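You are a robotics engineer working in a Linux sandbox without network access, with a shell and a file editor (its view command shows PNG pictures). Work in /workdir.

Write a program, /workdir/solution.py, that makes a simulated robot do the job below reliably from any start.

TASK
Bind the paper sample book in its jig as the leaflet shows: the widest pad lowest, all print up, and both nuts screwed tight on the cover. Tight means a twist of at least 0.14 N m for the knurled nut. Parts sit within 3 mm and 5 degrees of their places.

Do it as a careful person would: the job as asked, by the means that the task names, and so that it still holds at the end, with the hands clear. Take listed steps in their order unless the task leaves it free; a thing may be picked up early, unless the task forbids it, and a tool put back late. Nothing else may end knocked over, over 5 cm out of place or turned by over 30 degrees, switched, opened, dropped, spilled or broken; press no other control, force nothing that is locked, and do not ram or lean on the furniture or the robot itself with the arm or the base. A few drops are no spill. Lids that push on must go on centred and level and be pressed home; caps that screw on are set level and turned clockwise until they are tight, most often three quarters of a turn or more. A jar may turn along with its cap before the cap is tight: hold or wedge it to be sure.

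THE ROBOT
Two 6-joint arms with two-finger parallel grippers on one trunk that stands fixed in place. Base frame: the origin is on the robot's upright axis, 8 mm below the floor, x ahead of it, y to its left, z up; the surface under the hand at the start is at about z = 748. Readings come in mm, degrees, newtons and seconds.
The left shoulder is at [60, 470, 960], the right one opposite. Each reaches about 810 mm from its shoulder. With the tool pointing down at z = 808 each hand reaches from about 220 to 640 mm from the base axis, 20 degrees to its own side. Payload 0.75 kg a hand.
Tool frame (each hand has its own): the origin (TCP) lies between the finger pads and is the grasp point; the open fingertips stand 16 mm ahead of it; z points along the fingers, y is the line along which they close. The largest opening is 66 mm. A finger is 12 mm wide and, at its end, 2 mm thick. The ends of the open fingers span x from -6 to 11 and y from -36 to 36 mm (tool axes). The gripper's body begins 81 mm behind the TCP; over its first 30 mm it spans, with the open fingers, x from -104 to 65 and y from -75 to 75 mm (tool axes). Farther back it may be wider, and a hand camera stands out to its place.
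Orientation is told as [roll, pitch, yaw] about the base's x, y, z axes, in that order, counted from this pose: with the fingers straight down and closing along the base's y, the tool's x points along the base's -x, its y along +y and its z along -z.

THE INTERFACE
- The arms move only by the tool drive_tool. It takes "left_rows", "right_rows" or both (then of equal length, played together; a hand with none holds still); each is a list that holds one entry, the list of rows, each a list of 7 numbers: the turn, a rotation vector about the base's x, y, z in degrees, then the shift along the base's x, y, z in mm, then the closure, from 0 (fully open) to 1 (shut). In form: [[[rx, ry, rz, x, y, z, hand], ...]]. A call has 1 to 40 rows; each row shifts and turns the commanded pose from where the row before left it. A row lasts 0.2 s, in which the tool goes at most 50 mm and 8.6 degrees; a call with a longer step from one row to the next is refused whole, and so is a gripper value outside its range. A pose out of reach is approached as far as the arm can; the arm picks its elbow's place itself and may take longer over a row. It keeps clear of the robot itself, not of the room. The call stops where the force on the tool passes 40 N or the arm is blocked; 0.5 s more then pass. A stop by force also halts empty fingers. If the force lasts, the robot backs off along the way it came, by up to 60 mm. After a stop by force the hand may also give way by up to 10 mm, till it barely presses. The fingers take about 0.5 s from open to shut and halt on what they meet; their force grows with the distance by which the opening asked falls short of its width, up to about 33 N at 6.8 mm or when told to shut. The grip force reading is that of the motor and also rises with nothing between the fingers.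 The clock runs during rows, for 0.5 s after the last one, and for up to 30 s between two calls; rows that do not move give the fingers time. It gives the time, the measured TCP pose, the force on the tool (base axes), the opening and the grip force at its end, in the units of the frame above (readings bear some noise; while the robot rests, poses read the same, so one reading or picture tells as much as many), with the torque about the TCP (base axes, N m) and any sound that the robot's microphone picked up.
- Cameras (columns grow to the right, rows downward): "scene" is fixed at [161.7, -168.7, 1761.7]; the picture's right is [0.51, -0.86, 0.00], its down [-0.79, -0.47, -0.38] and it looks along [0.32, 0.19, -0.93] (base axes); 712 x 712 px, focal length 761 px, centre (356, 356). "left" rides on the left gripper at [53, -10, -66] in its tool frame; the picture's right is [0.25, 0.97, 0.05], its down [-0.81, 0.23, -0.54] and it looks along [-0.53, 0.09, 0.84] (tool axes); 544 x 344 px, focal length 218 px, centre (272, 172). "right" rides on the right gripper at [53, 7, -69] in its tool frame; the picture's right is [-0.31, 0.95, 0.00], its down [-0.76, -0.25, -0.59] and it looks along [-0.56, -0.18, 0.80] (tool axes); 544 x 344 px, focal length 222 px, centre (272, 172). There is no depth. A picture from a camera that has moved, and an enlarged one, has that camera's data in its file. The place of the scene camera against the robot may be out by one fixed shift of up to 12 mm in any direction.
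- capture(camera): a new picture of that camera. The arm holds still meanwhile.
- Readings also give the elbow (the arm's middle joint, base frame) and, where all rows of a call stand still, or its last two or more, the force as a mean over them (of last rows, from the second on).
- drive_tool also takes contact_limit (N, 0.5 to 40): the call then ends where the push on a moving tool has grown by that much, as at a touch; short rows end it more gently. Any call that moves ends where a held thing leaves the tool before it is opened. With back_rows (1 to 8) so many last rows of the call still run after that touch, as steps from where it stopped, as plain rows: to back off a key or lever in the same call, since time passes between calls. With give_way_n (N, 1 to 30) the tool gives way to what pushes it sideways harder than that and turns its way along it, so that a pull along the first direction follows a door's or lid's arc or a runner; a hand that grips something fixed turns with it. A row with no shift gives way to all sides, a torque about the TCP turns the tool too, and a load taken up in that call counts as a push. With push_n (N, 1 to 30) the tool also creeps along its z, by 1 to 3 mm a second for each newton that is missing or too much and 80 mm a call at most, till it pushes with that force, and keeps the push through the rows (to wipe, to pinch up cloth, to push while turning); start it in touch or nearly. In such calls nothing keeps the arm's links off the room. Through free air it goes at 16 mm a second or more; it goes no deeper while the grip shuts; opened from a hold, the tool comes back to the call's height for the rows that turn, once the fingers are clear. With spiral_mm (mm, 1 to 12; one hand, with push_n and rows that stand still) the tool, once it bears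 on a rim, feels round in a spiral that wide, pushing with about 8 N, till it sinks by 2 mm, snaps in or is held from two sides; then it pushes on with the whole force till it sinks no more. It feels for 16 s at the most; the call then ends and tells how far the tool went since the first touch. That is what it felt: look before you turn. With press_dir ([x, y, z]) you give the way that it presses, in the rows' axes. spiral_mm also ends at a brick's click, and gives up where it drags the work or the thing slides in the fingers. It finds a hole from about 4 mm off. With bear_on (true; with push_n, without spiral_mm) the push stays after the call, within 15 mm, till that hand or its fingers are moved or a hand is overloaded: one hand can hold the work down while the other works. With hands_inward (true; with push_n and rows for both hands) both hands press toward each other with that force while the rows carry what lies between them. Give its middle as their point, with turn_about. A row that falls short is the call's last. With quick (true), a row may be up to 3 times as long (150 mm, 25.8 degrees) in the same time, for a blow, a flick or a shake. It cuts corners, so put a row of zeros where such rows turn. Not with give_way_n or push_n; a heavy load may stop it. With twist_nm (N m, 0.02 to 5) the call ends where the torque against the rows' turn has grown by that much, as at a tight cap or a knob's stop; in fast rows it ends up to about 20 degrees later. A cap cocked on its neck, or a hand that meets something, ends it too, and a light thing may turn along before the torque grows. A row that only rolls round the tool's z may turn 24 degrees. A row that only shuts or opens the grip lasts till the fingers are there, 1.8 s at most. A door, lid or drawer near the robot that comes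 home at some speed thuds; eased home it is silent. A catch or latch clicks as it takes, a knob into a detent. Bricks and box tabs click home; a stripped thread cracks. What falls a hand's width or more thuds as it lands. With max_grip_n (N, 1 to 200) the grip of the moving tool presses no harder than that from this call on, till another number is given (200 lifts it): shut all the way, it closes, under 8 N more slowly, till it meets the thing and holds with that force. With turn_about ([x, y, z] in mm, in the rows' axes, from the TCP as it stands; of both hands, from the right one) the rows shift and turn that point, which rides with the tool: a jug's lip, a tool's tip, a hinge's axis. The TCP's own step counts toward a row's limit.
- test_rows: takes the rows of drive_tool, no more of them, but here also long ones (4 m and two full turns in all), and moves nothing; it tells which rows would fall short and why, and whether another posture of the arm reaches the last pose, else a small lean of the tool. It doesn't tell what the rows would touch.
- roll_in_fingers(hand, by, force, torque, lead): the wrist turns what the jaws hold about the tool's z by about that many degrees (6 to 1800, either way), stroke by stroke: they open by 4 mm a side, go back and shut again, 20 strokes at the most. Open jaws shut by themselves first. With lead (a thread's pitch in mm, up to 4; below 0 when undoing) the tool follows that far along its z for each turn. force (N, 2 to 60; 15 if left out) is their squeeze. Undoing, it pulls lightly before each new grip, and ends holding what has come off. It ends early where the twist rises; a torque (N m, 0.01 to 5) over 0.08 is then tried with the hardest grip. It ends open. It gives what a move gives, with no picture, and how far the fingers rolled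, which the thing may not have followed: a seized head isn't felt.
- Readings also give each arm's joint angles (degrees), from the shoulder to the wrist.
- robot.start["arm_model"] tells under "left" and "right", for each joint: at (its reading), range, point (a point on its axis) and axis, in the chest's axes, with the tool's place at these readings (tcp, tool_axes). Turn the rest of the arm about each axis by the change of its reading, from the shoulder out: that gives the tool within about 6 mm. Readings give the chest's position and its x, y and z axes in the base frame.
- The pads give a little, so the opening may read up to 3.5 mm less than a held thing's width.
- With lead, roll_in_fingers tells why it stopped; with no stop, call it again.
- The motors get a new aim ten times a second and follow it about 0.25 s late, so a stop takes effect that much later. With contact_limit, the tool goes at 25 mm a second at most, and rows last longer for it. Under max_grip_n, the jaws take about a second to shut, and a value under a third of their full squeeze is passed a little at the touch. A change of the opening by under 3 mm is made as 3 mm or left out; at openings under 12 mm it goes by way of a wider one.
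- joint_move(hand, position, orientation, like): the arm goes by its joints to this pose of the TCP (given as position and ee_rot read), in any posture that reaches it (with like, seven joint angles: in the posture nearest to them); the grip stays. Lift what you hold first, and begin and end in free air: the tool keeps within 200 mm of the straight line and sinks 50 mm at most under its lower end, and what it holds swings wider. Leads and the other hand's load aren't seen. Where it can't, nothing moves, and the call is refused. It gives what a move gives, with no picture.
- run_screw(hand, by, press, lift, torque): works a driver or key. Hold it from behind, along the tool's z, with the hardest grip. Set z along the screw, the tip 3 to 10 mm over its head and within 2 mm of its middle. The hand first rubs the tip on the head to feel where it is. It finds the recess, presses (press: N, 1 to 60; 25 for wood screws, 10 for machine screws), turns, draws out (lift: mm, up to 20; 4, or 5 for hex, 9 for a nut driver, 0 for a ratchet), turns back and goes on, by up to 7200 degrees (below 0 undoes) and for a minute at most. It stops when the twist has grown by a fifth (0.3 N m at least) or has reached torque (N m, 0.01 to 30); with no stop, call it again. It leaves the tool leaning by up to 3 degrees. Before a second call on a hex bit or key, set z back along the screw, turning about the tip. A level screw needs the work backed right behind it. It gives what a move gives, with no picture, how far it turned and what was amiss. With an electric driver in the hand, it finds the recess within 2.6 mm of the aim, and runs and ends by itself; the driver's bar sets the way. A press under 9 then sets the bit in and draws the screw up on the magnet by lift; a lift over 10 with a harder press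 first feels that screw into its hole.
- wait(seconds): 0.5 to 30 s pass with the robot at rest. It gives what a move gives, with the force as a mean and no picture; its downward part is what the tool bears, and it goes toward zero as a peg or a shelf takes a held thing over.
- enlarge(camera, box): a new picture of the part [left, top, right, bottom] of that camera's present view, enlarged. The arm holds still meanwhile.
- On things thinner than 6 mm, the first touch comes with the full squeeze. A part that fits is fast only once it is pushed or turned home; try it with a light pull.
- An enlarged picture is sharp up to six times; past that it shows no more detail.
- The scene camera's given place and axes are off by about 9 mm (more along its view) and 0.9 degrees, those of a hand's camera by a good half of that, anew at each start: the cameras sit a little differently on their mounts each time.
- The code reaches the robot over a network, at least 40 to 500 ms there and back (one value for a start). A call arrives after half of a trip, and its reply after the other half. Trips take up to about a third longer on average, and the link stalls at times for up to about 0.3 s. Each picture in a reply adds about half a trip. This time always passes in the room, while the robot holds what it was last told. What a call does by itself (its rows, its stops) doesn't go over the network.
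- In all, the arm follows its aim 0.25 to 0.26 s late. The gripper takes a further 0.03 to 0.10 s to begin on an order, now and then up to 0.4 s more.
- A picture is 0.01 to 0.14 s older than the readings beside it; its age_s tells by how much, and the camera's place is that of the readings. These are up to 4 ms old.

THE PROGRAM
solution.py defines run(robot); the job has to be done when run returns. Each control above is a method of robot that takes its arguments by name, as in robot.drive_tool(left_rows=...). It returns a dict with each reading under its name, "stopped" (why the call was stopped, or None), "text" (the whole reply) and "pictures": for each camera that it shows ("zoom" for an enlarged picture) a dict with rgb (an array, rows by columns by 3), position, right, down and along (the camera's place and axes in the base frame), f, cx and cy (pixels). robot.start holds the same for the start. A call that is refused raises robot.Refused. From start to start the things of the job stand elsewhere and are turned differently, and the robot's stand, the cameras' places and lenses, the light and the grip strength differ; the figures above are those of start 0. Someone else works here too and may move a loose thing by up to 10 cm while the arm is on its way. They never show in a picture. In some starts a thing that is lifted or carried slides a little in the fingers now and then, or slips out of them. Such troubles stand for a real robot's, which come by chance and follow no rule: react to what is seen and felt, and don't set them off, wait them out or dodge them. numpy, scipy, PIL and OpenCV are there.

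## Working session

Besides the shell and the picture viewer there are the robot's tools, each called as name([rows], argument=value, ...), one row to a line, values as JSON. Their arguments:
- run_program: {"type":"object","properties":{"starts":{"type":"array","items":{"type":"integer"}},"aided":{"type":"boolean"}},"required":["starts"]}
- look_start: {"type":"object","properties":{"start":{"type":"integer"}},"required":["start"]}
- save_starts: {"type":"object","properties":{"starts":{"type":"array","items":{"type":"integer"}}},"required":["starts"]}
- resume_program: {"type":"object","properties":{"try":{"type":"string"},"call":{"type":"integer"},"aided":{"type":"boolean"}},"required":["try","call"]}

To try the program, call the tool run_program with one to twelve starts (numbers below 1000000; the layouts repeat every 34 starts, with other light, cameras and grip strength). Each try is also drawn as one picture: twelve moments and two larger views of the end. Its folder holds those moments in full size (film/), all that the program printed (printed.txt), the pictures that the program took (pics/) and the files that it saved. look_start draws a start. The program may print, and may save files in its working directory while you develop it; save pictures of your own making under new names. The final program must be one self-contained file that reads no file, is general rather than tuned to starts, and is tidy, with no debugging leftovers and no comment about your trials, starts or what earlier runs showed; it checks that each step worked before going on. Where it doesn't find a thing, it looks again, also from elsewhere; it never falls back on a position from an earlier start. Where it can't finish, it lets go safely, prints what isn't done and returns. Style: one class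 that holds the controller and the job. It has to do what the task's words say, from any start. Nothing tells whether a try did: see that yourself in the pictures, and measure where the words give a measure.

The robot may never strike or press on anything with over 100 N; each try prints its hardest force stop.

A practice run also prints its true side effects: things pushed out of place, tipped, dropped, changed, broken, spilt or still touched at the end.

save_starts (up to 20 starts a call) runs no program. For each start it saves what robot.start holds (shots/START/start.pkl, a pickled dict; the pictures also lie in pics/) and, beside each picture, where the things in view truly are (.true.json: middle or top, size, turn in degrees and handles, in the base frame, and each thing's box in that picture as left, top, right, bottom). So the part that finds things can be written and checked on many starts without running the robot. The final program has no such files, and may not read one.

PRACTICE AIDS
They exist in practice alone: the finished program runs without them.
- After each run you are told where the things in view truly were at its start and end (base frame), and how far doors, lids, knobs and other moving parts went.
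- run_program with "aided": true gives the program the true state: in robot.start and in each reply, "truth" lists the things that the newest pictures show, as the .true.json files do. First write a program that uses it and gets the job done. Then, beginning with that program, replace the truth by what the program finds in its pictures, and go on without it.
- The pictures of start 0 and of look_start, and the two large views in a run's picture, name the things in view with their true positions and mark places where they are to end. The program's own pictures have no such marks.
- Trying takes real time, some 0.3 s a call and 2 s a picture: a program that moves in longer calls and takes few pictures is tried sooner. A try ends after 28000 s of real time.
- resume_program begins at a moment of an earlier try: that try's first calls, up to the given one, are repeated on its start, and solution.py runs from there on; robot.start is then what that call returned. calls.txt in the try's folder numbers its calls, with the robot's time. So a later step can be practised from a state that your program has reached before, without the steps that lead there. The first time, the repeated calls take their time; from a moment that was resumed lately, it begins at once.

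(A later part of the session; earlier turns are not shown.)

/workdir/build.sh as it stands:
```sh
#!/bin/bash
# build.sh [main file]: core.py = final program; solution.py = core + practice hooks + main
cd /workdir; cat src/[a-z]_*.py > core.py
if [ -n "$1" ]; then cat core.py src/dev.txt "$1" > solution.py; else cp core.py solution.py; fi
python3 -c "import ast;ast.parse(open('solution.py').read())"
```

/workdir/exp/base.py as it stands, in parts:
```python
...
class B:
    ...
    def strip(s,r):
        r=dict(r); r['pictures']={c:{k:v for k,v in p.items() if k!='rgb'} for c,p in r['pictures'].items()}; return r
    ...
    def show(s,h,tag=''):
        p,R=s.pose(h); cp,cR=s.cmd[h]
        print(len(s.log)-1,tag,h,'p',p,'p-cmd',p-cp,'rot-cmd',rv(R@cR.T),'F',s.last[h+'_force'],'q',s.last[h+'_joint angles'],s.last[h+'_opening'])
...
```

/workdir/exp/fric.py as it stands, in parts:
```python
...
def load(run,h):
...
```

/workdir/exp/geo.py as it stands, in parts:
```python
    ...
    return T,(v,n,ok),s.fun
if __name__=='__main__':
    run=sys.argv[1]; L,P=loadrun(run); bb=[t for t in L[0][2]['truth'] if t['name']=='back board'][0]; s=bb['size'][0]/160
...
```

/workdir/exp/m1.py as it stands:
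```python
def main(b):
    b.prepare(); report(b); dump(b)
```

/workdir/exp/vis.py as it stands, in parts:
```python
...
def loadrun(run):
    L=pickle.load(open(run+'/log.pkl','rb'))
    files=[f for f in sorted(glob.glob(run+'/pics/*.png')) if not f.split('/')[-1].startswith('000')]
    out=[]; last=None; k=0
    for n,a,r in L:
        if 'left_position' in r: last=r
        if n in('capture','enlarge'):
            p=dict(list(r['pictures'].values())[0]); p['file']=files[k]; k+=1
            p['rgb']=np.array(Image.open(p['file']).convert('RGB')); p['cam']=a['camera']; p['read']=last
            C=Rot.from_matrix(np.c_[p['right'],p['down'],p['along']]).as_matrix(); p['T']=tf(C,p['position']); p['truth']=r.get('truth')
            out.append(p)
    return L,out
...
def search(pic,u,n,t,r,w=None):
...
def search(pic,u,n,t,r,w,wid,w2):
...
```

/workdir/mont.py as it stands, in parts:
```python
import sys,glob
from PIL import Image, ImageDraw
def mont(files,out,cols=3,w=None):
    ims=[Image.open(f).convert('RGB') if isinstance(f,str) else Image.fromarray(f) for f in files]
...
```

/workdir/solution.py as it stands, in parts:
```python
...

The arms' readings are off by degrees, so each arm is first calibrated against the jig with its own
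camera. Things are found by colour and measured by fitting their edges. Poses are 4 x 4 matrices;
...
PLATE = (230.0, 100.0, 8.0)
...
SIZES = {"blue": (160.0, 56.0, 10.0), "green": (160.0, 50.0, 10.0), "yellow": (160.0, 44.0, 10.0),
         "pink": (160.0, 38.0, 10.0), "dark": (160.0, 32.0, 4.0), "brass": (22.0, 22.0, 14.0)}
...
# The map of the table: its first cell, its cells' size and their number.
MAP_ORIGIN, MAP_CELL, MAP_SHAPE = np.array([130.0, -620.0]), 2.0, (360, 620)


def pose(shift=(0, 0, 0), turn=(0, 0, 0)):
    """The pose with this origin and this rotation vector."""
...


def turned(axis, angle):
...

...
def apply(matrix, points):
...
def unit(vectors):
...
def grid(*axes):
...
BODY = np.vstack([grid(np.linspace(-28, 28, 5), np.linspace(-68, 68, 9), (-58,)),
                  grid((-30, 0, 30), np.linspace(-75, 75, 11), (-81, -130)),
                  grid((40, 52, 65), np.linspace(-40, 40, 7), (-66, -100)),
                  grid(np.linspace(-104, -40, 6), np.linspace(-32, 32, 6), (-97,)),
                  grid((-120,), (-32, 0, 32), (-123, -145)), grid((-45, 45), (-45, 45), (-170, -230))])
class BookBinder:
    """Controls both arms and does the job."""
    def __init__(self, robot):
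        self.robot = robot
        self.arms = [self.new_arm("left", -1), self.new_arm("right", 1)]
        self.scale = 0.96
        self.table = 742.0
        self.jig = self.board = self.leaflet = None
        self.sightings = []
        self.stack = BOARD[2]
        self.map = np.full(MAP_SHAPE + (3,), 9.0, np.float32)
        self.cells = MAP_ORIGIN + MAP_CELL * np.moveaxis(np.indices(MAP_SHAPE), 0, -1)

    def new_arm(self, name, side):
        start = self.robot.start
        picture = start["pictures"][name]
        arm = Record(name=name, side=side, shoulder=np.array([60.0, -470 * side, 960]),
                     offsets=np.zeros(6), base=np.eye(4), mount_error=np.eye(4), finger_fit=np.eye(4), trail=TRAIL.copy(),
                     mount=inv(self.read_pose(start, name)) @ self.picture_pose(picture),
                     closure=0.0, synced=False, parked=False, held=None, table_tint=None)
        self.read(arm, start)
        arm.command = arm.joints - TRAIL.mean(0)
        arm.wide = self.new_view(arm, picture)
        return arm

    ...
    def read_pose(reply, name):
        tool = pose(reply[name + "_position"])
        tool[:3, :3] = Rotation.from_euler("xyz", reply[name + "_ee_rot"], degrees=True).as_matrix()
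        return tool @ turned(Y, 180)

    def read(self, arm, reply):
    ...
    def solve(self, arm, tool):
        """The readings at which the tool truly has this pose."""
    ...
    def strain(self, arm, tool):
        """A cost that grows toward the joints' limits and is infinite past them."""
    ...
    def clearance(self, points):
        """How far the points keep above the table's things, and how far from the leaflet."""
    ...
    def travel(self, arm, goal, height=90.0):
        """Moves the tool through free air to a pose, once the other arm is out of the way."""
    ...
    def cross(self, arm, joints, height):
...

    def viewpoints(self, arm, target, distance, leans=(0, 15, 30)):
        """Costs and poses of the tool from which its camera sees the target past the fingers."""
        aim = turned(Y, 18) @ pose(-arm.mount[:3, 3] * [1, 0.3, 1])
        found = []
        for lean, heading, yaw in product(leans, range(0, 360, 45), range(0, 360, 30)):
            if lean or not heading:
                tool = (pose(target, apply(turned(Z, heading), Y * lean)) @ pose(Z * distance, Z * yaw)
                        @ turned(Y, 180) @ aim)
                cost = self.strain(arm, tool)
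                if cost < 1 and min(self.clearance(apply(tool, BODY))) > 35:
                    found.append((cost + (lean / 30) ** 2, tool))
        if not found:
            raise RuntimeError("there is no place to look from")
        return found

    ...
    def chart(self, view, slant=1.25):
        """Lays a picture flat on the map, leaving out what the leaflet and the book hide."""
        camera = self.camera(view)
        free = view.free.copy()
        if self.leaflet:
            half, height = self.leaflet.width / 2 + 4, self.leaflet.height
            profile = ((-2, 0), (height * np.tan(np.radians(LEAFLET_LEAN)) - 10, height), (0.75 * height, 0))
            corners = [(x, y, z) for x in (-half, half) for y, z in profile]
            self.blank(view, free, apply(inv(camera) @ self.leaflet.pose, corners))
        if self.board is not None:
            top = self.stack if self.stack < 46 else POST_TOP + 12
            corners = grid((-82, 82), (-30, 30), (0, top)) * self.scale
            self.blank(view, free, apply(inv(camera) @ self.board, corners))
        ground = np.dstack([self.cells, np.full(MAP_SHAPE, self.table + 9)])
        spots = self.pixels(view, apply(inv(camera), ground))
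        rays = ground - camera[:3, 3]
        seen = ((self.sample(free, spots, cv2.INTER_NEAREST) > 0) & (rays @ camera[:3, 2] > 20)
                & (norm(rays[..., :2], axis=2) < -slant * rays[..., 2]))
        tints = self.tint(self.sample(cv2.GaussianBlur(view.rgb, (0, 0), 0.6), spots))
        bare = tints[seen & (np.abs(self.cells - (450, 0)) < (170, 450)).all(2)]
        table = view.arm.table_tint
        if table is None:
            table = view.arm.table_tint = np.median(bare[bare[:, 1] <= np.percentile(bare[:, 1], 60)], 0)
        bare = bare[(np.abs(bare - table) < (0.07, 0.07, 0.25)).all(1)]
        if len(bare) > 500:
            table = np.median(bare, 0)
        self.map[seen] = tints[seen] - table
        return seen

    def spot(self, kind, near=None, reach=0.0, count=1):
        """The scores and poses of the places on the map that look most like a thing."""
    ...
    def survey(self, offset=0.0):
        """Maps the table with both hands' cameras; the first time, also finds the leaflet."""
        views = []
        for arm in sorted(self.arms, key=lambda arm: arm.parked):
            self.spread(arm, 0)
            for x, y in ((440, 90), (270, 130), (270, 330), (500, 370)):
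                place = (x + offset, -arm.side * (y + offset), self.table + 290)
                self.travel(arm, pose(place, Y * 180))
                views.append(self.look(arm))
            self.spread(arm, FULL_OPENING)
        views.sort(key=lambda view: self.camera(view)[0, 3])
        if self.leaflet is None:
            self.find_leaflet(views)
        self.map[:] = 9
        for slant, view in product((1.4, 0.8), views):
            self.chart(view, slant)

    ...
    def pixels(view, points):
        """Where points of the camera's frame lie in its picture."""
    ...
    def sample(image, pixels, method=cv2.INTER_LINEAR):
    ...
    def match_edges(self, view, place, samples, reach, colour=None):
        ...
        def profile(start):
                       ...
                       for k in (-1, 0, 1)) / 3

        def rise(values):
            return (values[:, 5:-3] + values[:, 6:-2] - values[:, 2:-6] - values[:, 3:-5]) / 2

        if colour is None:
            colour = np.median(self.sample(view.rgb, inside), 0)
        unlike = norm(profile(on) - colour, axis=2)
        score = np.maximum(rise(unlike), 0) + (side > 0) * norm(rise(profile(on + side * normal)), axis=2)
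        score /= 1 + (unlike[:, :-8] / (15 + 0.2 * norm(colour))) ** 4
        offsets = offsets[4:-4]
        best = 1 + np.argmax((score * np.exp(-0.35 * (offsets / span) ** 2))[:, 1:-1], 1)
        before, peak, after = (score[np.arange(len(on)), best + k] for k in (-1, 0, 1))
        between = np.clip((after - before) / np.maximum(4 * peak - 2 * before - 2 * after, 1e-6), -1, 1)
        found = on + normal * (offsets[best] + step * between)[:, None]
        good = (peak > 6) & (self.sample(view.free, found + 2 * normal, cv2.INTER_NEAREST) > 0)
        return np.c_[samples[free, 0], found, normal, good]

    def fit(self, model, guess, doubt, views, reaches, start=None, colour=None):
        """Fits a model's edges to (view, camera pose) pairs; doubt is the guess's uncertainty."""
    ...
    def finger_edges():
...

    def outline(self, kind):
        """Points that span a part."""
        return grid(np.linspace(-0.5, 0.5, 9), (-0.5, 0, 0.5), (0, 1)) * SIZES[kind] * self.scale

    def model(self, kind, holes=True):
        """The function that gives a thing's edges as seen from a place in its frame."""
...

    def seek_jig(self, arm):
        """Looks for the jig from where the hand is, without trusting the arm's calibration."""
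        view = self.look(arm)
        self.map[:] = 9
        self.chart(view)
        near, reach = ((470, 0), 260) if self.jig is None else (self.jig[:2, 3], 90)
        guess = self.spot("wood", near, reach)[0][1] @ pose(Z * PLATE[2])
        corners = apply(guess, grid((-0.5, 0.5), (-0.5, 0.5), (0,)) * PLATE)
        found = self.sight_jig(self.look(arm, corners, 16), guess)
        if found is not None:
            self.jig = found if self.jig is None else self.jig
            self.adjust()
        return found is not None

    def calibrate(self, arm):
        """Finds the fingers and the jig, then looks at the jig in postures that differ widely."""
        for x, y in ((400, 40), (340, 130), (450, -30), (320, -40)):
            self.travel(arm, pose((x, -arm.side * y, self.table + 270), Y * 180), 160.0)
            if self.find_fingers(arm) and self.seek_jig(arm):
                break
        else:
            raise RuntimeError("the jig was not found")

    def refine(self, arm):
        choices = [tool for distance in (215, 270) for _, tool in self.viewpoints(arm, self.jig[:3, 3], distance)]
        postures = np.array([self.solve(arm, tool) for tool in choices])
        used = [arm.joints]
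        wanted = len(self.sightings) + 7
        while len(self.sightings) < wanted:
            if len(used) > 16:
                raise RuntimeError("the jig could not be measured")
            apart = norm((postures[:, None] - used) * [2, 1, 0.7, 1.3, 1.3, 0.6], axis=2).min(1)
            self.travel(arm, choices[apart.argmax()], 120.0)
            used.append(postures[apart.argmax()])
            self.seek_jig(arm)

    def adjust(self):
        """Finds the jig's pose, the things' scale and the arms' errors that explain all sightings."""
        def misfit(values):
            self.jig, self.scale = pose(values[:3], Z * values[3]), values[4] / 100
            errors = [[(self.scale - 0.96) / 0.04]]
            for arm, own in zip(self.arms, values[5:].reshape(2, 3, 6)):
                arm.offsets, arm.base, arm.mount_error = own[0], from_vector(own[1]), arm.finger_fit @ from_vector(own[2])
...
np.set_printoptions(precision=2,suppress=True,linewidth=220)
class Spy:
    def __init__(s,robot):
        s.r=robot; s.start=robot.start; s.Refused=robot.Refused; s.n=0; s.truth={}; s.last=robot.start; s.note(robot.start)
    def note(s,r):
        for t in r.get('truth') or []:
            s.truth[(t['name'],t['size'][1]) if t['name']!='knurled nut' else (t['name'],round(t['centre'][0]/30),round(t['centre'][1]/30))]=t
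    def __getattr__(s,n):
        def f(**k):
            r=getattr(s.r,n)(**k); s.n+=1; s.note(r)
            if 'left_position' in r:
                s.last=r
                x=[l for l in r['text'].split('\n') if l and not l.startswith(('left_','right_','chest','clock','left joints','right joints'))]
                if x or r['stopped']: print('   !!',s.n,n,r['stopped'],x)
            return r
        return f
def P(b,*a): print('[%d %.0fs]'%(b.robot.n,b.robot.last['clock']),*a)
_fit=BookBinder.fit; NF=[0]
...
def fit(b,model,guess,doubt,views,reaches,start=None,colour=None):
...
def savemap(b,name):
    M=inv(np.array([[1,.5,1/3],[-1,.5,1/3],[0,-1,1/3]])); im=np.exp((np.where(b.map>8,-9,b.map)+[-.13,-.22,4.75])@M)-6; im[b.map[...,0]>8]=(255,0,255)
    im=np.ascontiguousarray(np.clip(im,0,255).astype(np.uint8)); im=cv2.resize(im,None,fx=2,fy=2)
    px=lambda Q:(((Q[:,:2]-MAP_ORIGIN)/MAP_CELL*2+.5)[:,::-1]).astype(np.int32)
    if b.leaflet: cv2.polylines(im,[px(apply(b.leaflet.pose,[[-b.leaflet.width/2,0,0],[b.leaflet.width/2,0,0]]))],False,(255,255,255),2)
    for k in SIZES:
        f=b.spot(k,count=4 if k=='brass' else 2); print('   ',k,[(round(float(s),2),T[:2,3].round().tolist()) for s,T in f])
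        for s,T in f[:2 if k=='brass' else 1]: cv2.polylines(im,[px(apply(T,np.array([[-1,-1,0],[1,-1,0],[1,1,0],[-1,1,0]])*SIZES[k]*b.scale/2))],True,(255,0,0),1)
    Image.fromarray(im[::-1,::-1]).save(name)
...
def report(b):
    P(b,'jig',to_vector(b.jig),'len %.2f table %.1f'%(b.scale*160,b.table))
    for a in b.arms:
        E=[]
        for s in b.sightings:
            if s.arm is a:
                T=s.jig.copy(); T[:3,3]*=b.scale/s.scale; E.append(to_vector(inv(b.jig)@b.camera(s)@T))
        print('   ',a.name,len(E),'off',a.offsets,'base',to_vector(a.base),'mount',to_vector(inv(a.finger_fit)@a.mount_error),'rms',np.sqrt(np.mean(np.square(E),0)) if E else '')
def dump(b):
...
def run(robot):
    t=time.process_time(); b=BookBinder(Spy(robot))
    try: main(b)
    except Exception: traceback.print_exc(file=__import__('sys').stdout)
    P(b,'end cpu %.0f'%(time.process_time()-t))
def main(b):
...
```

run_program(starts=[7,30,14], aided=true)

```text
start 7: the program ran to its end; ended at 163 s after 62 calls; force stops 0; side effects: none; picture: runs/011_start7/film.png
truly, at the start (base frame, mm): sample pad middle [342.0, 39.0, 744.0], turned 61.0 degrees; sample pad middle [392.0, 264.0, 757.0], turned 99.0 degrees; sample pad middle [641.0, 364.0, 744.0], turned -81.0 degrees; sample pad middle [439.0, -324.0, 753.0], turned -138.0 degrees; front cover middle [546.0, -44.0, 741.0], turned 77.0 degrees; knurled nut middle [391.0, 6.0, 746.0], turned 143.0 degrees; knurled nut middle [606.0, -271.0, 746.0], turned 52.0 degrees; paper rest middle [448.0, 324.0, 745.0], turned -88.0 degrees; back board middle [462.0, 41.0, 774.0], turned -91.0 degrees; paper rest middle [429.0, -216.0, 745.0], turned -125.0 degrees; leaflet middle [722.0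, 27.0, 873.0], turned -92.0 degrees
truly, at the end (base frame, mm): sample pad middle [342.0, 39.0, 744.0], turned 61.0 degrees; sample pad middle [392.0, 264.0, 757.0], turned 99.0 degrees; sample pad middle [641.0, 364.0, 744.0], turned -81.0 degrees; sample pad middle [439.0, -324.0, 753.0], turned -138.0 degrees; front cover middle [546.0, -44.0, 741.0], turned 77.0 degrees; knurled nut middle [391.0, 6.0, 746.0], turned 143.0 degrees; knurled nut middle [606.0, -271.0, 746.0], turned 52.0 degrees; back board middle [462.0, 41.0, 774.0], turned -91.0 degrees; leaflet middle [722.0, 27.0, 873.0], turned -92.0 degrees; paper rest middle [429.0, -216.0, 745.0], turned -125.0 degrees; dinosaur skull middle [444.0, -568.0, 766.0], turned -119.0 degrees; paper rest middle [448.0, 324.0, 745.0], turned -88.0 degrees; horn piece middle [399.0, -650.0, 771.0], turned -119.0 degrees; neck frill middle [476.0, -626.0, 782.0], turned -119.0 degrees; small leg frame middle [524.0, -653.0, 795.0], turned -119.0 degrees; leg holder middle [500.0, -639.0, 746.0], turned -119.0 degrees
[5 14s]   fit 1 find_fingers share 1.00 hits 168 moved [ 0.6  -0.33 -0.66  0.32 -0.26 -0.  ]
[7 14s]   fit 2 sight_jig share 0.98 hits 136 moved [-1.47  1.05 -0.31 -2.24 -1.55  1.12]
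[11 28s]   fit 3 sight_jig share 0.97 hits 115 moved [ 0.46 -1.92  5.91  1.53 -1.04 -0.31]
[15 43s]   fit 4 sight_jig share 0.32 hits 28 moved [  4.3   -0.02 -10.5    0.58   0.56  -2.6 ]
[18 49s]   fit 5 sight_jig share 0.70 hits 47 moved [-6.11 -4.56  3.68 -6.91 -6.6  -2.57]
[22 62s]   fit 6 sight_jig share 0.64 hits 69 moved [  1.23   3.74  10.76  -6.   -10.21   4.29]
[25 66s]   fit 7 sight_jig share 0.14 hits 20 moved [-2.47 -6.39  0.16  0.75 -3.7   1.16]
[30 86s]   fit 8 sight_jig share 0.53 hits 32 moved [-0.33  0.34  0.08 -0.    0.06 -1.19]
[34 98s]   fit 9 sight_jig share 0.48 hits 39 moved [  8.72   3.31 -13.02  -1.36  -2.09  -0.82]
[37 104s]   fit 10 sight_jig share 0.55 hits 80 moved [-0.21 -4.25 11.51 -3.59  2.32  4.34]
[40 112s]   fit 11 sight_jig share 0.49 hits 50 moved [ 0.02  0.46  0.11 -0.    0.01 -0.01]
[43 119s]   fit 12 sight_jig share 0.54 hits 76 moved [ -3.1  -10.63  13.61  14.87   4.43   2.06]
[46 125s]   fit 13 sight_jig share 0.80 hits 117 moved [10.83 -4.05 -0.66 13.88  8.06  4.22]
[49 131s]   fit 14 sight_jig share 0.00 hits 0 moved [0. 0. 0. 0. 0. 0.]
[52 139s]   fit 15 sight_jig share 0.00 hits 0 moved [ 0.  0.  0.  0.  0. -0.]
[56 150s]   fit 16 sight_jig share 0.00 hits 0 moved [ 0.  0.  0.  0.  0. -0.]
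[59 156s]   fit 17 sight_jig share 0.00 hits 0 moved [ 0.  0.  0.  0.  0. -0.]
[62 163s]   fit 18 sight_jig share 0.00 hits 0 moved [ 0.  0.  0.  0.  0. -0.]
Traceback (most recent call last):
  File "solution.py", line 793, in run
    try: main(b)
         ~~~~^^^
  File "solution.py", line 797, in main
    b.prepare(); report(b); dump(b)
    ~~~~~~~~~^^
  File "solution.py", line 716, in prepare
    self.refine(arm)
    ~~~~~~~~~~~^^^^^
  File "solution.py", line 680, in refine
    raise RuntimeError("the jig could not be measured")
RuntimeError: the jig could not be measured
[62 163s] end cpu 5

start 30: the program ran to its end; ended at 180 s after 66 calls; force stops 0; side effects: none; picture: runs/011_start30/film.png
truly, at the start (base frame, mm): sample pad middle [408.0, -199.0, 757.0], turned -147.0 degrees; sample pad middle [438.0, 207.0, 754.0], turned 118.0 degrees; sample pad middle [589.0, 273.0, 747.0], turned -8.0 degrees; sample pad middle [694.0, -337.0, 745.0], turned -27.0 degrees; front cover middle [430.0, -21.0, 742.0], turned 108.0 degrees; knurled nut middle [605.0, -70.0, 746.0], turned 167.0 degrees; knurled nut middle [540.0, -182.0, 746.0], turned -30.0 degrees; paper rest middle [431.0, -272.0, 746.0], turned -105.0 degrees; back board middle [542.0, -24.0, 774.0], turned -96.0 degrees; paper rest middle [515.0, 268.0, 745.0], turned -100.0 degrees
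truly, at the end (base frame, mm): sample pad middle [408.0, -199.0, 757.0], turned -147.0 degrees; sample pad middle [438.0, 207.0, 754.0], turned 118.0 degrees; sample pad middle [589.0, 273.0, 747.0], turned -8.0 degrees; sample pad middle [694.0, -337.0, 745.0], turned -27.0 degrees; front cover middle [430.0, -21.0, 742.0], turned 108.0 degrees; knurled nut middle [605.0, -70.0, 746.0], turned 167.0 degrees; knurled nut middle [540.0, -182.0, 746.0], turned -30.0 degrees; back board middle [542.0, -24.0, 774.0], turned -96.0 degrees; paper rest middle [515.0, 268.0, 745.0], turned -100.0 degrees; paper rest middle [431.0, -272.0, 746.0], turned -105.0 degrees; dinosaur skull middle [380.0, -587.0, 770.0], turned -99.0 degrees; neck frill middle [434.0, -635.0, 787.0], turned -99.0 degrees; small leg frame middle [495.0, -645.0, 802.0], turned -99.0 degrees; leaflet middle [798.0, -42.0, 869.0], turned -94.0 degrees; horn piece middle [363.0, -688.0, 775.0], turned -99.0 degrees; large leg frame middle [555.0, -655.0, 807.0], turned -99.0 degrees
[5 12s]   fit 1 find_fingers share 0.99 hits 167 moved [ 3.15 -1.77  0.39  0.03  0.64  0.35]
[7 12s]   fit 2 sight_jig share 0.99 hits 108 moved [-1.11  4.45 -4.34 -0.51 -0.27  1.07]
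[11 25s]   fit 3 sight_jig share 0.99 hits 75 moved [ 1.53  1.73 -1.33  1.05  1.57 -0.46]
[15 42s]   fit 4 sight_jig share 0.95 hits 120 moved [ 2.99  2.83 -6.24 -1.78  0.21  0.11]
[18 47s]   fit 5 sight_jig share 0.99 hits 144 moved [-0.14 -5.53 20.67 -8.14  5.3   0.77]
[22 58s]   fit 6 sight_jig share 0.00 hits 0 moved [ 0.  0.  0.  0.  0. -0.]
[25 63s]   fit 7 sight_jig share 0.00 hits 0 moved [0. 0. 0. 0. 0. 0.]
[29 78s]   fit 8 sight_jig share 0.00 hits 0 moved [0. 0. 0. 0. 0. 0.]
[33 91s]   fit 9 sight_jig share 0.00 hits 0 moved [ 0.  0.  0.  0.  0. -0.]
[37 101s]   fit 10 sight_jig share 0.54 hits 25 moved [-0.02 -2.41  3.79  4.37  6.92  2.28]
[41 111s]   fit 11 sight_jig share 0.00 hits 0 moved [0. 0. 0. 0. 0. 0.]
[46 129s]   fit 12 sight_jig share 0.00 hits 0 moved [0. 0. 0. 0. 0. 0.]
[49 138s]   fit 13 sight_jig share 0.39 hits 17 moved [ 3.3   0.4  -5.05  1.85  2.01  0.61]
[52 144s]   fit 14 sight_jig share 0.00 hits 0 moved [ 0.  0.  0.  0.  0. -0.]
[55 151s]   fit 15 sight_jig share 0.00 hits 0 moved [ 0.  0.  0.  0.  0. -0.]
[60 169s]   fit 16 sight_jig share 0.00 hits 0 moved [ 0.  0.  0.  0.  0. -0.]
[63 175s]   fit 17 sight_jig share 0.00 hits 0 moved [0. 0. 0. 0. 0. 0.]
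[66 180s]   fit 18 sight_jig share 0.00 hits 0 moved [0. 0. 0. 0. 0. 0.]
Traceback (most recent call last):
  File "solution.py", line 793, in run
    try: main(b)
         ~~~~^^^
  File "solution.py", line 797, in main
    b.prepare(); report(b); dump(b)
    ~~~~~~~~~^^
  File "solution.py", line 716, in prepare
    self.refine(arm)
    ~~~~~~~~~~~^^^^^
  File "solution.py", line 680, in refine
    raise RuntimeError("the jig could not be measured")
RuntimeError: the jig could not be measured
[66 180s] end cpu 5

start 14: the program ran to its end; ended at 176 s after 63 calls; force stops 0; side effects: none; picture: runs/011_start14/film.png
truly, at the start (base frame, mm): sample pad middle [417.0, -177.0, 747.0], turned -138.0 degrees; sample pad middle [343.0, 295.0, 748.0], turned -31.0 degrees; sample pad middle [520.0, 397.0, 748.0], turned -134.0 degrees; sample pad middle [403.0, -43.0, 741.0], turned 13.0 degrees; front cover middle [561.0, 12.0, 733.0], turned 80.0 degrees; knurled nut middle [642.0, -197.0, 738.0], turned 154.0 degrees; knurled nut middle [593.0, -121.0, 738.0], turned 1.0 degrees; horn piece middle [551.0, -671.0, 766.0], turned -51.0 degrees; dinosaur skull middle [487.0, -593.0, 761.0], turned -51.0 degrees; neck frill middle [558.0, -585.0, 778.0], turned -51.0 degrees; small leg frame middle [605.0, -546.0, 793.0], turned -51.0 degrees; paper rest middle [436.0, 344.0, 737.0], turned -97.0 degrees; leg holder middle [582.0, -565.0, 740.0], turned -51.0 degrees; back board middle [473.0, 84.0, 766.0], turned -84.0 degrees; large leg frame middle [652.0, -508.0, 798.0], turned -51.0 degrees; leaflet middle [722.0, 119.0, 871.0], turned -83.0 degrees
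truly, at the end (base frame, mm): sample pad middle [417.0, -177.0, 747.0], turned -138.0 degrees; sample pad middle [343.0, 295.0, 748.0], turned -31.0 degrees; sample pad middle [520.0, 397.0, 748.0], turned -134.0 degrees; sample pad middle [403.0, -43.0, 741.0], turned 13.0 degrees; front cover middle [561.0, 12.0, 733.0], turned 80.0 degrees; knurled nut middle [642.0, -197.0, 738.0], turned 154.0 degrees; knurled nut middle [593.0, -121.0, 738.0], turned 1.0 degrees; back board middle [473.0, 84.0, 766.0], turned -84.0 degrees; paper rest middle [436.0, 344.0, 737.0], turned -97.0 degrees; leaflet middle [722.0, 119.0, 871.0], turned -83.0 degrees; paper rest middle [457.0, -208.0, 738.0], turned -52.0 degrees; dinosaur skull middle [487.0, -593.0, 761.0], turned -51.0 degrees; neck frill middle [558.0, -585.0, 778.0], turned -51.0 degrees; small leg frame middle [605.0, -546.0, 793.0], turned -51.0 degrees
[5 12s]   fit 1 find_fingers share 0.86 hits 144 moved [-5.99  5.09 -4.01 -0.67  1.53 -0.97]
[7 12s]   fit 2 sight_jig share 0.81 hits 117 moved [ -8.43   9.42 -20.07  -3.56   0.47  -0.88]
[10 21s]   fit 3 sight_jig share 0.85 hits 115 moved [ 1.27 -0.37 -5.98  4.52  2.11 -1.25]
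[14 38s]   fit 4 sight_jig share 0.62 hits 30 moved [ 2.34 -3.53 -1.23 -1.51 -0.37  3.69]
[19 60s]   fit 5 sight_jig share 0.18 hits 10 moved [-0.   10.51  5.16  0.16  1.05 -4.81]
[23 72s]   fit 6 sight_jig share 0.18 hits 24 moved [  9.56  -4.43 -11.21   6.11   3.58  -2.12]
[26 81s]   fit 7 sight_jig share 0.89 hits 32 moved [ 2.89  0.5   1.41 -5.27  3.9   2.44]
[30 94s]   fit 8 sight_jig share 0.88 hits 99 moved [-23.24 -16.63 -32.48  -9.61  -6.79   3.72]
[33 100s]   fit 9 sight_jig share 0.08 hits 11 moved [-0.95 -7.7  -4.73 -0.17  1.86 -6.2 ]
[36 106s]   fit 10 sight_jig share 0.32 hits 32 moved [ -8.97 -17.98  22.06   2.69   1.26   8.17]
[39 114s]   fit 11 sight_jig share 0.31 hits 28 moved [-12.97  -7.84  15.79   0.74  -0.17   5.8 ]
[42 119s]   fit 12 sight_jig share 0.11 hits 14 moved [ 5.91  0.66 -3.06  0.03  0.37 -2.77]
[45 124s]   fit 13 sight_jig share 0.10 hits 8 moved [-3.52 -2.02 -2.19 -0.3  -0.33  6.03]
[50 144s]   fit 14 sight_jig share 0.06 hits 9 moved [-2.57 -1.75 -0.85 -0.01 -1.22 -0.84]
[53 152s]   fit 15 sight_jig share 0.05 hits 7 moved [ 0.89 12.35  6.4  -0.21  1.11 -4.85]
[57 163s]   fit 16 sight_jig share 0.04 hits 4 moved [ -0.     8.13   3.16  -0.1    2.35 -13.63]
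[60 168s]   fit 17 sight_jig share 0.34 hits 30 moved [  1.18 -25.63  -8.29   0.29  -2.15  13.89]
[63 175s]   fit 18 sight_jig share 0.07 hits 10 moved [ 12.08   4.54 -10.74  -0.34  -0.43  -2.24]
Traceback (most recent call last):
  File "solution.py", line 793, in run
    try: main(b)
         ~~~~^^^
  File "solution.py", line 797, in main
    b.prepare(); report(b); dump(b)
    ~~~~~~~~~^^
  File "solution.py", line 716, in prepare
    self.refine(arm)
    ~~~~~~~~~~~^^^^^
  File "solution.py", line 680, in refine
    raise RuntimeError("the jig could not be measured")
RuntimeError: the jig could not be measured
[63 175s] end cpu 5
```

```bash
cd /workdir; python3 mont.py pics/a.png 3 620 $(ls runs/011_start7/f0*.jpg | sed -n 3,6p) $(ls runs/011_start30/f0*.jpg | sed -n 5,6p) $(ls runs/011_start14/f0*.jpg | sed -n '1,2p;4p')
```

```text
(no output)
```

View /workdir/pics/a.png

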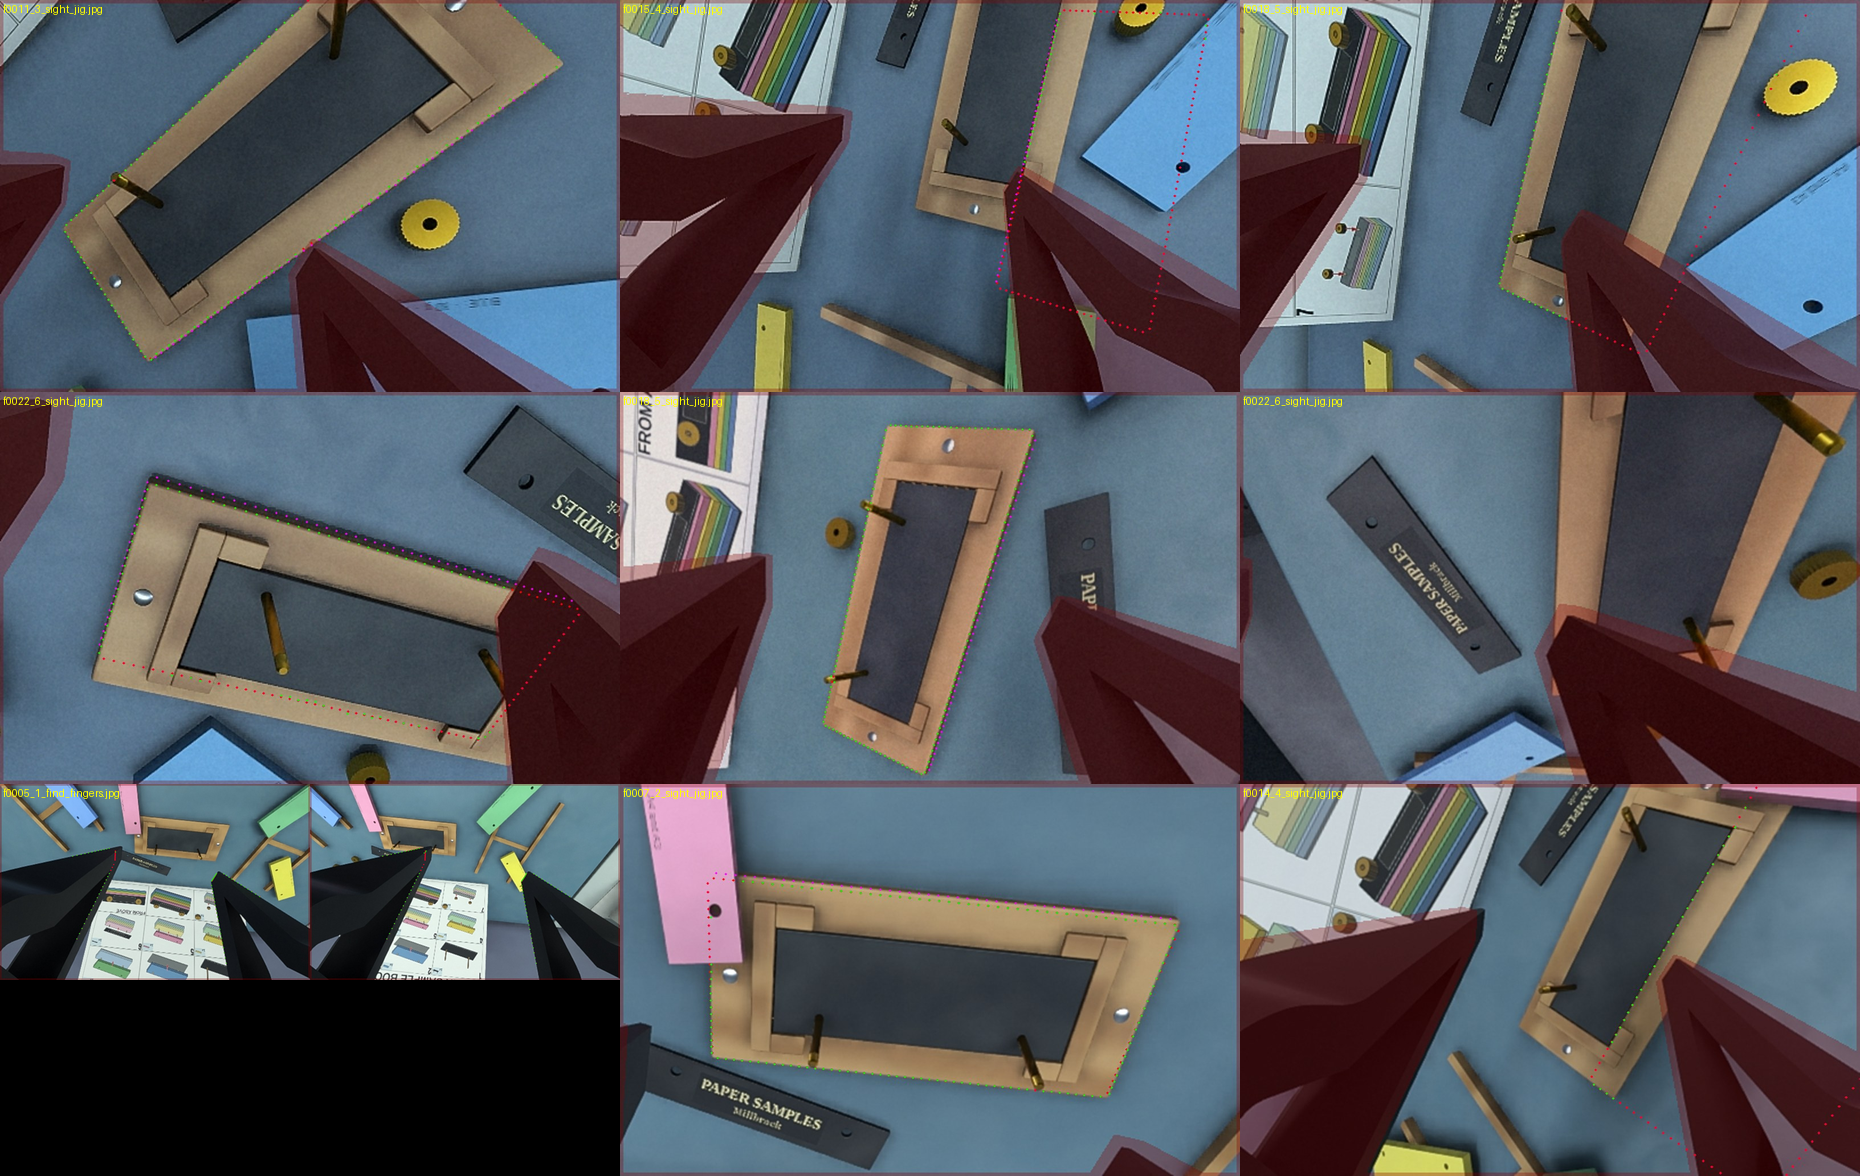

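```bash
cd /workdir; cat > ed.py <<'E'
import glob
def rep(old,new,n=1):
    hit=[f for f in glob.glob('/workdir/src/*') if old in open(f).read()]
    assert len(hit)==1 and (n is None or open(hit[0]).read().count(old)==n),(old,hit)
    s=open(hit[0]).read(); open(hit[0],'w').write(s.replace(old,new))
def fn(name,new):
    "replace a whole method (with decorators) by new text"
    import re
    for f in glob.glob('/workdir/src/*.py'):
        s=open(f).read(); m=re.search(r'(    @\w+\n)?    def '+name+r'\(.*?\n(?=\n*(    @|    def |    # ----|def |\Z))',s,re.S) if False else None
        L=s.split('\n'); i=[k for k,l in enumerate(L) if l.startswith('    def '+name+'(')]
        if not i: continue
        a=i[0]; b=a+1
        if L[a-1].startswith('    @'): a-=1
        while b<len(L) and (L[b]=='' or L[b].startswith('     ')): b+=1
        tail=L[b:] or ['']
        open(f,'w').write('\n'.join(L[:a]+(new.strip('\n').split('\n')+[''] if new.strip() else [])+([''] if tail[0].startswith('def') else [])+tail)); return
    raise KeyError(name)
E
python3 - <<'E'
from ed import *
rep('''        score = np.maximum(rise(unlike), 0) + (side > 0) * norm(rise(profile(on + side * normal)), axis=2)
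''','''        lower = (side > 0) * norm(rise(profile(on + side * normal)), axis=2)
        score = (np.sqrt(np.maximum(rise(unlike), 0)) + 0.8 * np.sqrt(lower)) ** 2
''')
rep("good = (peak > 6) &","good = (peak > np.where(side[:, 0] > 0, 14, 7)) &")
fn('viewpoints','''
    def viewpoints(self, arm, points, distance):
        """Costs and poses of the tool from which its camera sees the points past the open fingers."""
        target = points.mean(0)
        aims = [turned(Y, angle) @ pose(-arm.mount[:3, 3] * [1, share, 1])
                for angle in (18, 26, 34) for share in (0.3, -0.8)]
        lenses = inv(aims @ arm.mount @ arm.mount_error)
        found = []
        for lean, heading, yaw in product((0, 15, 30), range(0, 360, 45), range(0, 360, 30)):
            if heading and not lean:
                continue
            sight = pose(target, apply(turned(Z, heading), Y * lean)) @ pose(Z * distance, Z * yaw) @ turned(Y, 180)
            spots = self.pixels(arm.wide, np.array([apply(lens, points) for lens in lenses @ inv(sight)]))
            hidden = 1 - np.minimum(self.sample(arm.window, spots) / 15, 1).mean(1)
            tool = sight @ aims[hidden.argmin()]
            cost = self.strain(arm, tool) + 6 * hidden.min()
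            if cost < 1.3 and min(self.clearance(apply(tool, BODY))) > 35:
                found.append((cost + (lean / 30) ** 2, tool))
        if not found:
            raise RuntimeError("there is no place to look from")
        return found
''')
fn('visit','''
    def visit(self, arm, points, distance, unlike=(), like=None):
        """Brings the camera over the points, by a short way and from another side than these views."""
        target = points.mean(0)
        like = arm.joints if like is None else like
        sides = [unit(self.camera(view)[:3, 3] - target) for view in unlike]

        def cost(choice):
            side = unit((choice[1] @ arm.mount)[:3, 3] - target)
            return (choice[0] + norm(self.solve(arm, choice[1]) - like) / 100
                    + sum(8 * max(0, 0.45 - norm(side - other)) for other in sides))

        self.travel(arm, min(self.viewpoints(arm, points, distance), key=cost)[1])
''')
rep("(np.abs(bare - table) < (0.07, 0.07, 0.25))","(np.abs(bare - table) < (0.07, 0.07, 0.6))")
fn('outline','''
    def outline(self, kind):
        """Points that span a thing."""
        return grid(np.linspace(-0.5, 0.5, 9), (-0.5, 0, 0.5), (0, 1)) * SIZES.get(kind, PLATE) * self.scale
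''')
fn('find_fingers','''
    def find_fingers(self, arm, views):
        """Measures how the camera truly sits on the hand from where the open fingers show."""
        edges = apply(inv(arm.mount), self.finger_edges())
        unmasked = [(Record(**{**vars(view), "free": arm.wide.free}), np.eye(4)) for view in views]
        found = self.fit(lambda eye: [edges], np.eye(4), (4, 4, 7, 0.2, 0.2, 0.2), unmasked,
                         (12, 8, 4, 3, 2, 1, 0.6), colour=np.percentile(arm.wide.rgb, 12, (0, 1)))
        if found.share < 0.5:
            raise RuntimeError(f"the {arm.name} camera does not show the fingers")
        arm.mount_error = arm.finger_fit = inv(found.pose)
''')
fn('sight_jig','''
    def sight_jig(self, view, guess, reaches, share):
        """Measures the jig's plate in a view and, if that much of it fits, calibrates with it."""
        camera = self.camera(view)
        doubt = np.array([1.5, 1.5, 1.5, 0.25, 0.25, 0.3]) * reaches[0]
        found = self.fit(self.model("wood"), guess, doubt, [(view, camera)], reaches)
        if found.share < share or found.hits < 85:
            return False
        spread = 4 * inv(found.information + 1e-4 * np.eye(6)) + np.diag(np.square([0.15] * 3 + [0.05] * 3))
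        self.sightings.append(Record(arm=view.arm, joints=view.joints, jig=inv(camera) @ found.pose,
                                     scale=self.scale, weight=np.linalg.cholesky(inv(spread)).T))
        self.jig = found.pose if self.jig is None else self.jig
        self.adjust()
        return True
''')
fn('seek_jig','''
    def seek_jig(self, arm):
        """Looks for the jig from where the hand is, without trusting the arm's calibration."""
        view = self.look(arm)
        arm.window = cv2.distanceTransform(view.free, cv2.DIST_L2, 3)
        self.map[:] = UNSEEN
        self.chart(view)
        near, reach = ((470, 0), 260) if self.jig is None else (self.jig[:2, 3], 60)
        guess = self.spot("wood", near, reach)[0][1] @ pose(Z * PLATE[2])
        view = self.look(arm, apply(guess, self.outline("wood")))
        return self.sight_jig(view, guess, (12, 9, 6, 4, 2, 1), 0.72)
''')
fn('calibrate','''
    def calibrate(self, arm):
        """Finds the fingers and the jig, then looks at the jig in postures that differ widely."""
        places = [pose((x, -arm.side * y, self.table + 270), Y * 180)
                  for x, y in ((330, 300), (410, 40), (340, 130), (450, -30), (320, -40))]
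        views = [arm.wide]
        for place in places[:2]:
            self.travel(arm, place, 160.0)
            views.append(self.look(arm))
        self.find_fingers(arm, views)
        if not any(self.travel(arm, place, 160.0) and self.seek_jig(arm) for place in places[1:]):
            raise RuntimeError("the jig was not found")
        plate = apply(self.jig, self.outline("wood"))
        postures = np.array([self.solve(arm, tool) for distance in (225, 280)
                             for _, tool in self.viewpoints(arm, plate, distance)])
        used, missing = [arm.joints], 7
        while missing:
            if len(used) > 16:
                raise RuntimeError("the jig could not be measured")
            for _ in range(missing):
                apart = norm((postures[:, None] - used) * [2, 1, 0.7, 1.3, 1.3, 0.6], axis=2).min(1)
                used.append(postures[apart.argmax()])
            tour = used[-missing:]
            while tour:
                nearest = norm(tour - arm.joints, axis=1).argmin()
                self.cross(arm, tour.pop(nearest), 120.0)
                missing -= self.seek_jig(arm)
''')
fn('refine','')
rep("self.map[:] = 9\n","self.map[:] = UNSEEN\n"); rep("(3,), 9.0, np","(3,), UNSEEN, np"); rep("2.0, (360, 620)\n","2.0, (360, 620)\nUNSEEN = 9.0\n")
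rep('''            r=getattr(s.r,n)(**k); s.n+=1; s.note(r)
''','''            r=getattr(s.r,n)(**k); s.n+=1; s.note(r); REC.append((n,k,strip(r)))
''')
rep("class Spy:","REC=[]; LOG=[None]\ndef strip(r): return {**r,'pictures':{c:{k:v for k,v in p.items() if k!='rgb'} for c,p in r['pictures'].items()}}\ndef log(*a): print(*a,file=LOG[0],flush=True)\nclass Spy:")
rep("print('   !!'","log('   !!'"); rep("def P(b,*a): print(","def P(b,*a): log("); rep("print('   ',k,","log('   ',k,"); rep("print('   ',a.name","log('   ',a.name")
rep('''    t=time.process_time(); b=BookBinder(Spy(robot))
    try: main(b)
    except Exception: traceback.print_exc(file=__import__('sys').stdout)
''','''    LOG[0]=open('log.txt','w'); REC.append(('start',{},robot.start))
    t=time.process_time(); b=BookBinder(Spy(robot))
    try: main(b)
    except Exception as e: traceback.print_exc(file=LOG[0]); print('EXC',repr(e))
    pickle.dump(REC,open('rec.pkl','wb'))
''')
E
cat > replay.py <<'E'
"""replay.py run [n]: feeds a run's recorded replies to solution.py's code offline (in /tmp/rp)."""
import sys,os,glob,pickle,json,numpy as np
from PIL import Image
class End(BaseException): pass
class Replay:
    class Refused(Exception): pass
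    def __init__(s,run,n=10**9):
        s.R=pickle.load(open(run+'/rec.pkl','rb')); s.start=s.R[0][2]; s.i=0; s.n=n
        s.F=[f for f in sorted(glob.glob(run+'/pics/*.png'),key=lambda f:int(f.split('/')[-1].split('_')[0])) if int(f.split('/')[-1].split('_')[0])]
    def __getattr__(s,name):
        def f(**k):
            s.i+=1
            if s.i>=min(len(s.R),s.n+1) or s.R[s.i][0]!=name: raise End(s.i)
            r=s.R[s.i][2]
            for p in r['pictures'].values():
                while not np.allclose(json.load(open(s.F[0][:-3]+'json'))['position'],p['position'],atol=.2): s.F.pop(0)
                p['rgb']=np.array(Image.open(s.F.pop(0)).convert('RGB'))
            return r
        return f
def replay(run,n=10**9):
    run=os.path.abspath(run); sys.path.insert(0,'/workdir'); import solution as S
    os.system('rm -rf /tmp/rp; mkdir -p /tmp/rp'); os.chdir('/tmp/rp'); S.LOG[0]=open('log.txt','w'); b=S.BookBinder(S.Spy(Replay(run,n))); b.views=[]
    look=b.look
    def lk(*a,**k): v=look(*a,**k); v.n=b.robot.n; b.views.append(v); return v
    b.look=lk; S.dump=lambda b:None
    try: S.main(b)
    except End as e: print('replay ended at',e)
    return S,b
if __name__=='__main__': replay(sys.argv[1],*map(int,sys.argv[2:]))
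E
./build.sh exp/m1.py
```

```text
(no output)
```

run_program(starts=[7,14], aided=true)

```text
start 7: the program ran to its end; ended at 131 s after 61 calls; force stops 0; side effects: none; picture: runs/012_start7/film.png
truly, at the start (base frame, mm): sample pad middle [342.0, 39.0, 744.0], turned 61.0 degrees; sample pad middle [392.0, 264.0, 757.0], turned 99.0 degrees; sample pad middle [641.0, 364.0, 744.0], turned -81.0 degrees; sample pad middle [439.0, -324.0, 753.0], turned -138.0 degrees; front cover middle [546.0, -44.0, 741.0], turned 77.0 degrees; knurled nut middle [391.0, 6.0, 746.0], turned 143.0 degrees; knurled nut middle [606.0, -271.0, 746.0], turned 52.0 degrees; paper rest middle [448.0, 324.0, 745.0], turned -88.0 degrees; back board middle [462.0, 41.0, 774.0], turned -91.0 degrees; paper rest middle [429.0, -216.0, 745.0], turned -125.0 degrees; leaflet middle [722.0, 27.0, 873.0], turned -92.0 degrees
truly, at the end (base frame, mm): sample pad middle [342.0, 39.0, 744.0], turned 61.0 degrees; sample pad middle [392.0, 264.0, 757.0], turned 99.0 degrees; sample pad middle [641.0, 364.0, 744.0], turned -81.0 degrees; sample pad middle [439.0, -324.0, 753.0], turned -138.0 degrees; front cover middle [546.0, -44.0, 741.0], turned 77.0 degrees; knurled nut middle [391.0, 6.0, 746.0], turned 143.0 degrees; knurled nut middle [606.0, -271.0, 746.0], turned 52.0 degrees; back board middle [462.0, 41.0, 774.0], turned -91.0 degrees; paper rest middle [448.0, 324.0, 745.0], turned -88.0 degrees; leaflet middle [722.0, 27.0, 873.0], turned -92.0 degrees; paper rest middle [429.0, -216.0, 745.0], turned -125.0 degrees; dinosaur skull middle [444.0, -568.0, 766.0], turned -119.0 degrees; horn piece middle [399.0, -650.0, 771.0], turned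 -119.0 degrees; neck frill middle [476.0, -626.0, 782.0], turned -119.0 degrees; small leg frame middle [524.0, -653.0, 795.0], turned -119.0 degrees; leg holder middle [500.0, -639.0, 746.0], turned -119.0 degrees
EXC RuntimeError('the jig could not be measured')

start 14: the program ran to its end; ended at 58 s after 24 calls; force stops 0; side effects: none; picture: runs/012_start14/film.png
truly, at the start (base frame, mm): sample pad middle [417.0, -177.0, 747.0], turned -138.0 degrees; sample pad middle [343.0, 295.0, 748.0], turned -31.0 degrees; sample pad middle [520.0, 397.0, 748.0], turned -134.0 degrees; sample pad middle [403.0, -43.0, 741.0], turned 13.0 degrees; front cover middle [561.0, 12.0, 733.0], turned 80.0 degrees; knurled nut middle [642.0, -197.0, 738.0], turned 154.0 degrees; knurled nut middle [593.0, -121.0, 738.0], turned 1.0 degrees; horn piece middle [551.0, -671.0, 766.0], turned -51.0 degrees; dinosaur skull middle [487.0, -593.0, 761.0], turned -51.0 degrees; neck frill middle [558.0, -585.0, 778.0], turned -51.0 degrees; small leg frame middle [605.0, -546.0, 793.0], turned -51.0 degrees; paper rest middle [436.0, 344.0, 737.0], turned -97.0 degrees; leg holder middle [582.0, -565.0, 740.0], turned -51.0 degrees; back board middle [473.0, 84.0, 766.0], turned -84.0 degrees; large leg frame middle [652.0, -508.0, 798.0], turned -51.0 degrees; leaflet middle [722.0, 119.0, 871.0], turned -83.0 degrees
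truly, at the end (base frame, mm): sample pad middle [417.0, -177.0, 747.0], turned -138.0 degrees; sample pad middle [343.0, 295.0, 748.0], turned -31.0 degrees; sample pad middle [520.0, 397.0, 748.0], turned -134.0 degrees; sample pad middle [403.0, -43.0, 741.0], turned 13.0 degrees; front cover middle [561.0, 12.0, 733.0], turned 80.0 degrees; knurled nut middle [642.0, -197.0, 738.0], turned 154.0 degrees; knurled nut middle [593.0, -121.0, 738.0], turned 1.0 degrees; back board middle [473.0, 84.0, 766.0], turned -84.0 degrees; paper rest middle [436.0, 344.0, 737.0], turned -97.0 degrees; paper rest middle [457.0, -208.0, 738.0], turned -52.0 degrees; leaflet middle [722.0, 119.0, 871.0], turned -83.0 degrees; dinosaur skull middle [487.0, -593.0, 761.0], turned -51.0 degrees; neck frill middle [558.0, -585.0, 778.0], turned -51.0 degrees; small leg frame middle [605.0, -546.0, 793.0], turned -51.0 degrees
EXC Refused('row 26 steps farther than a row can; nothing moved')
```

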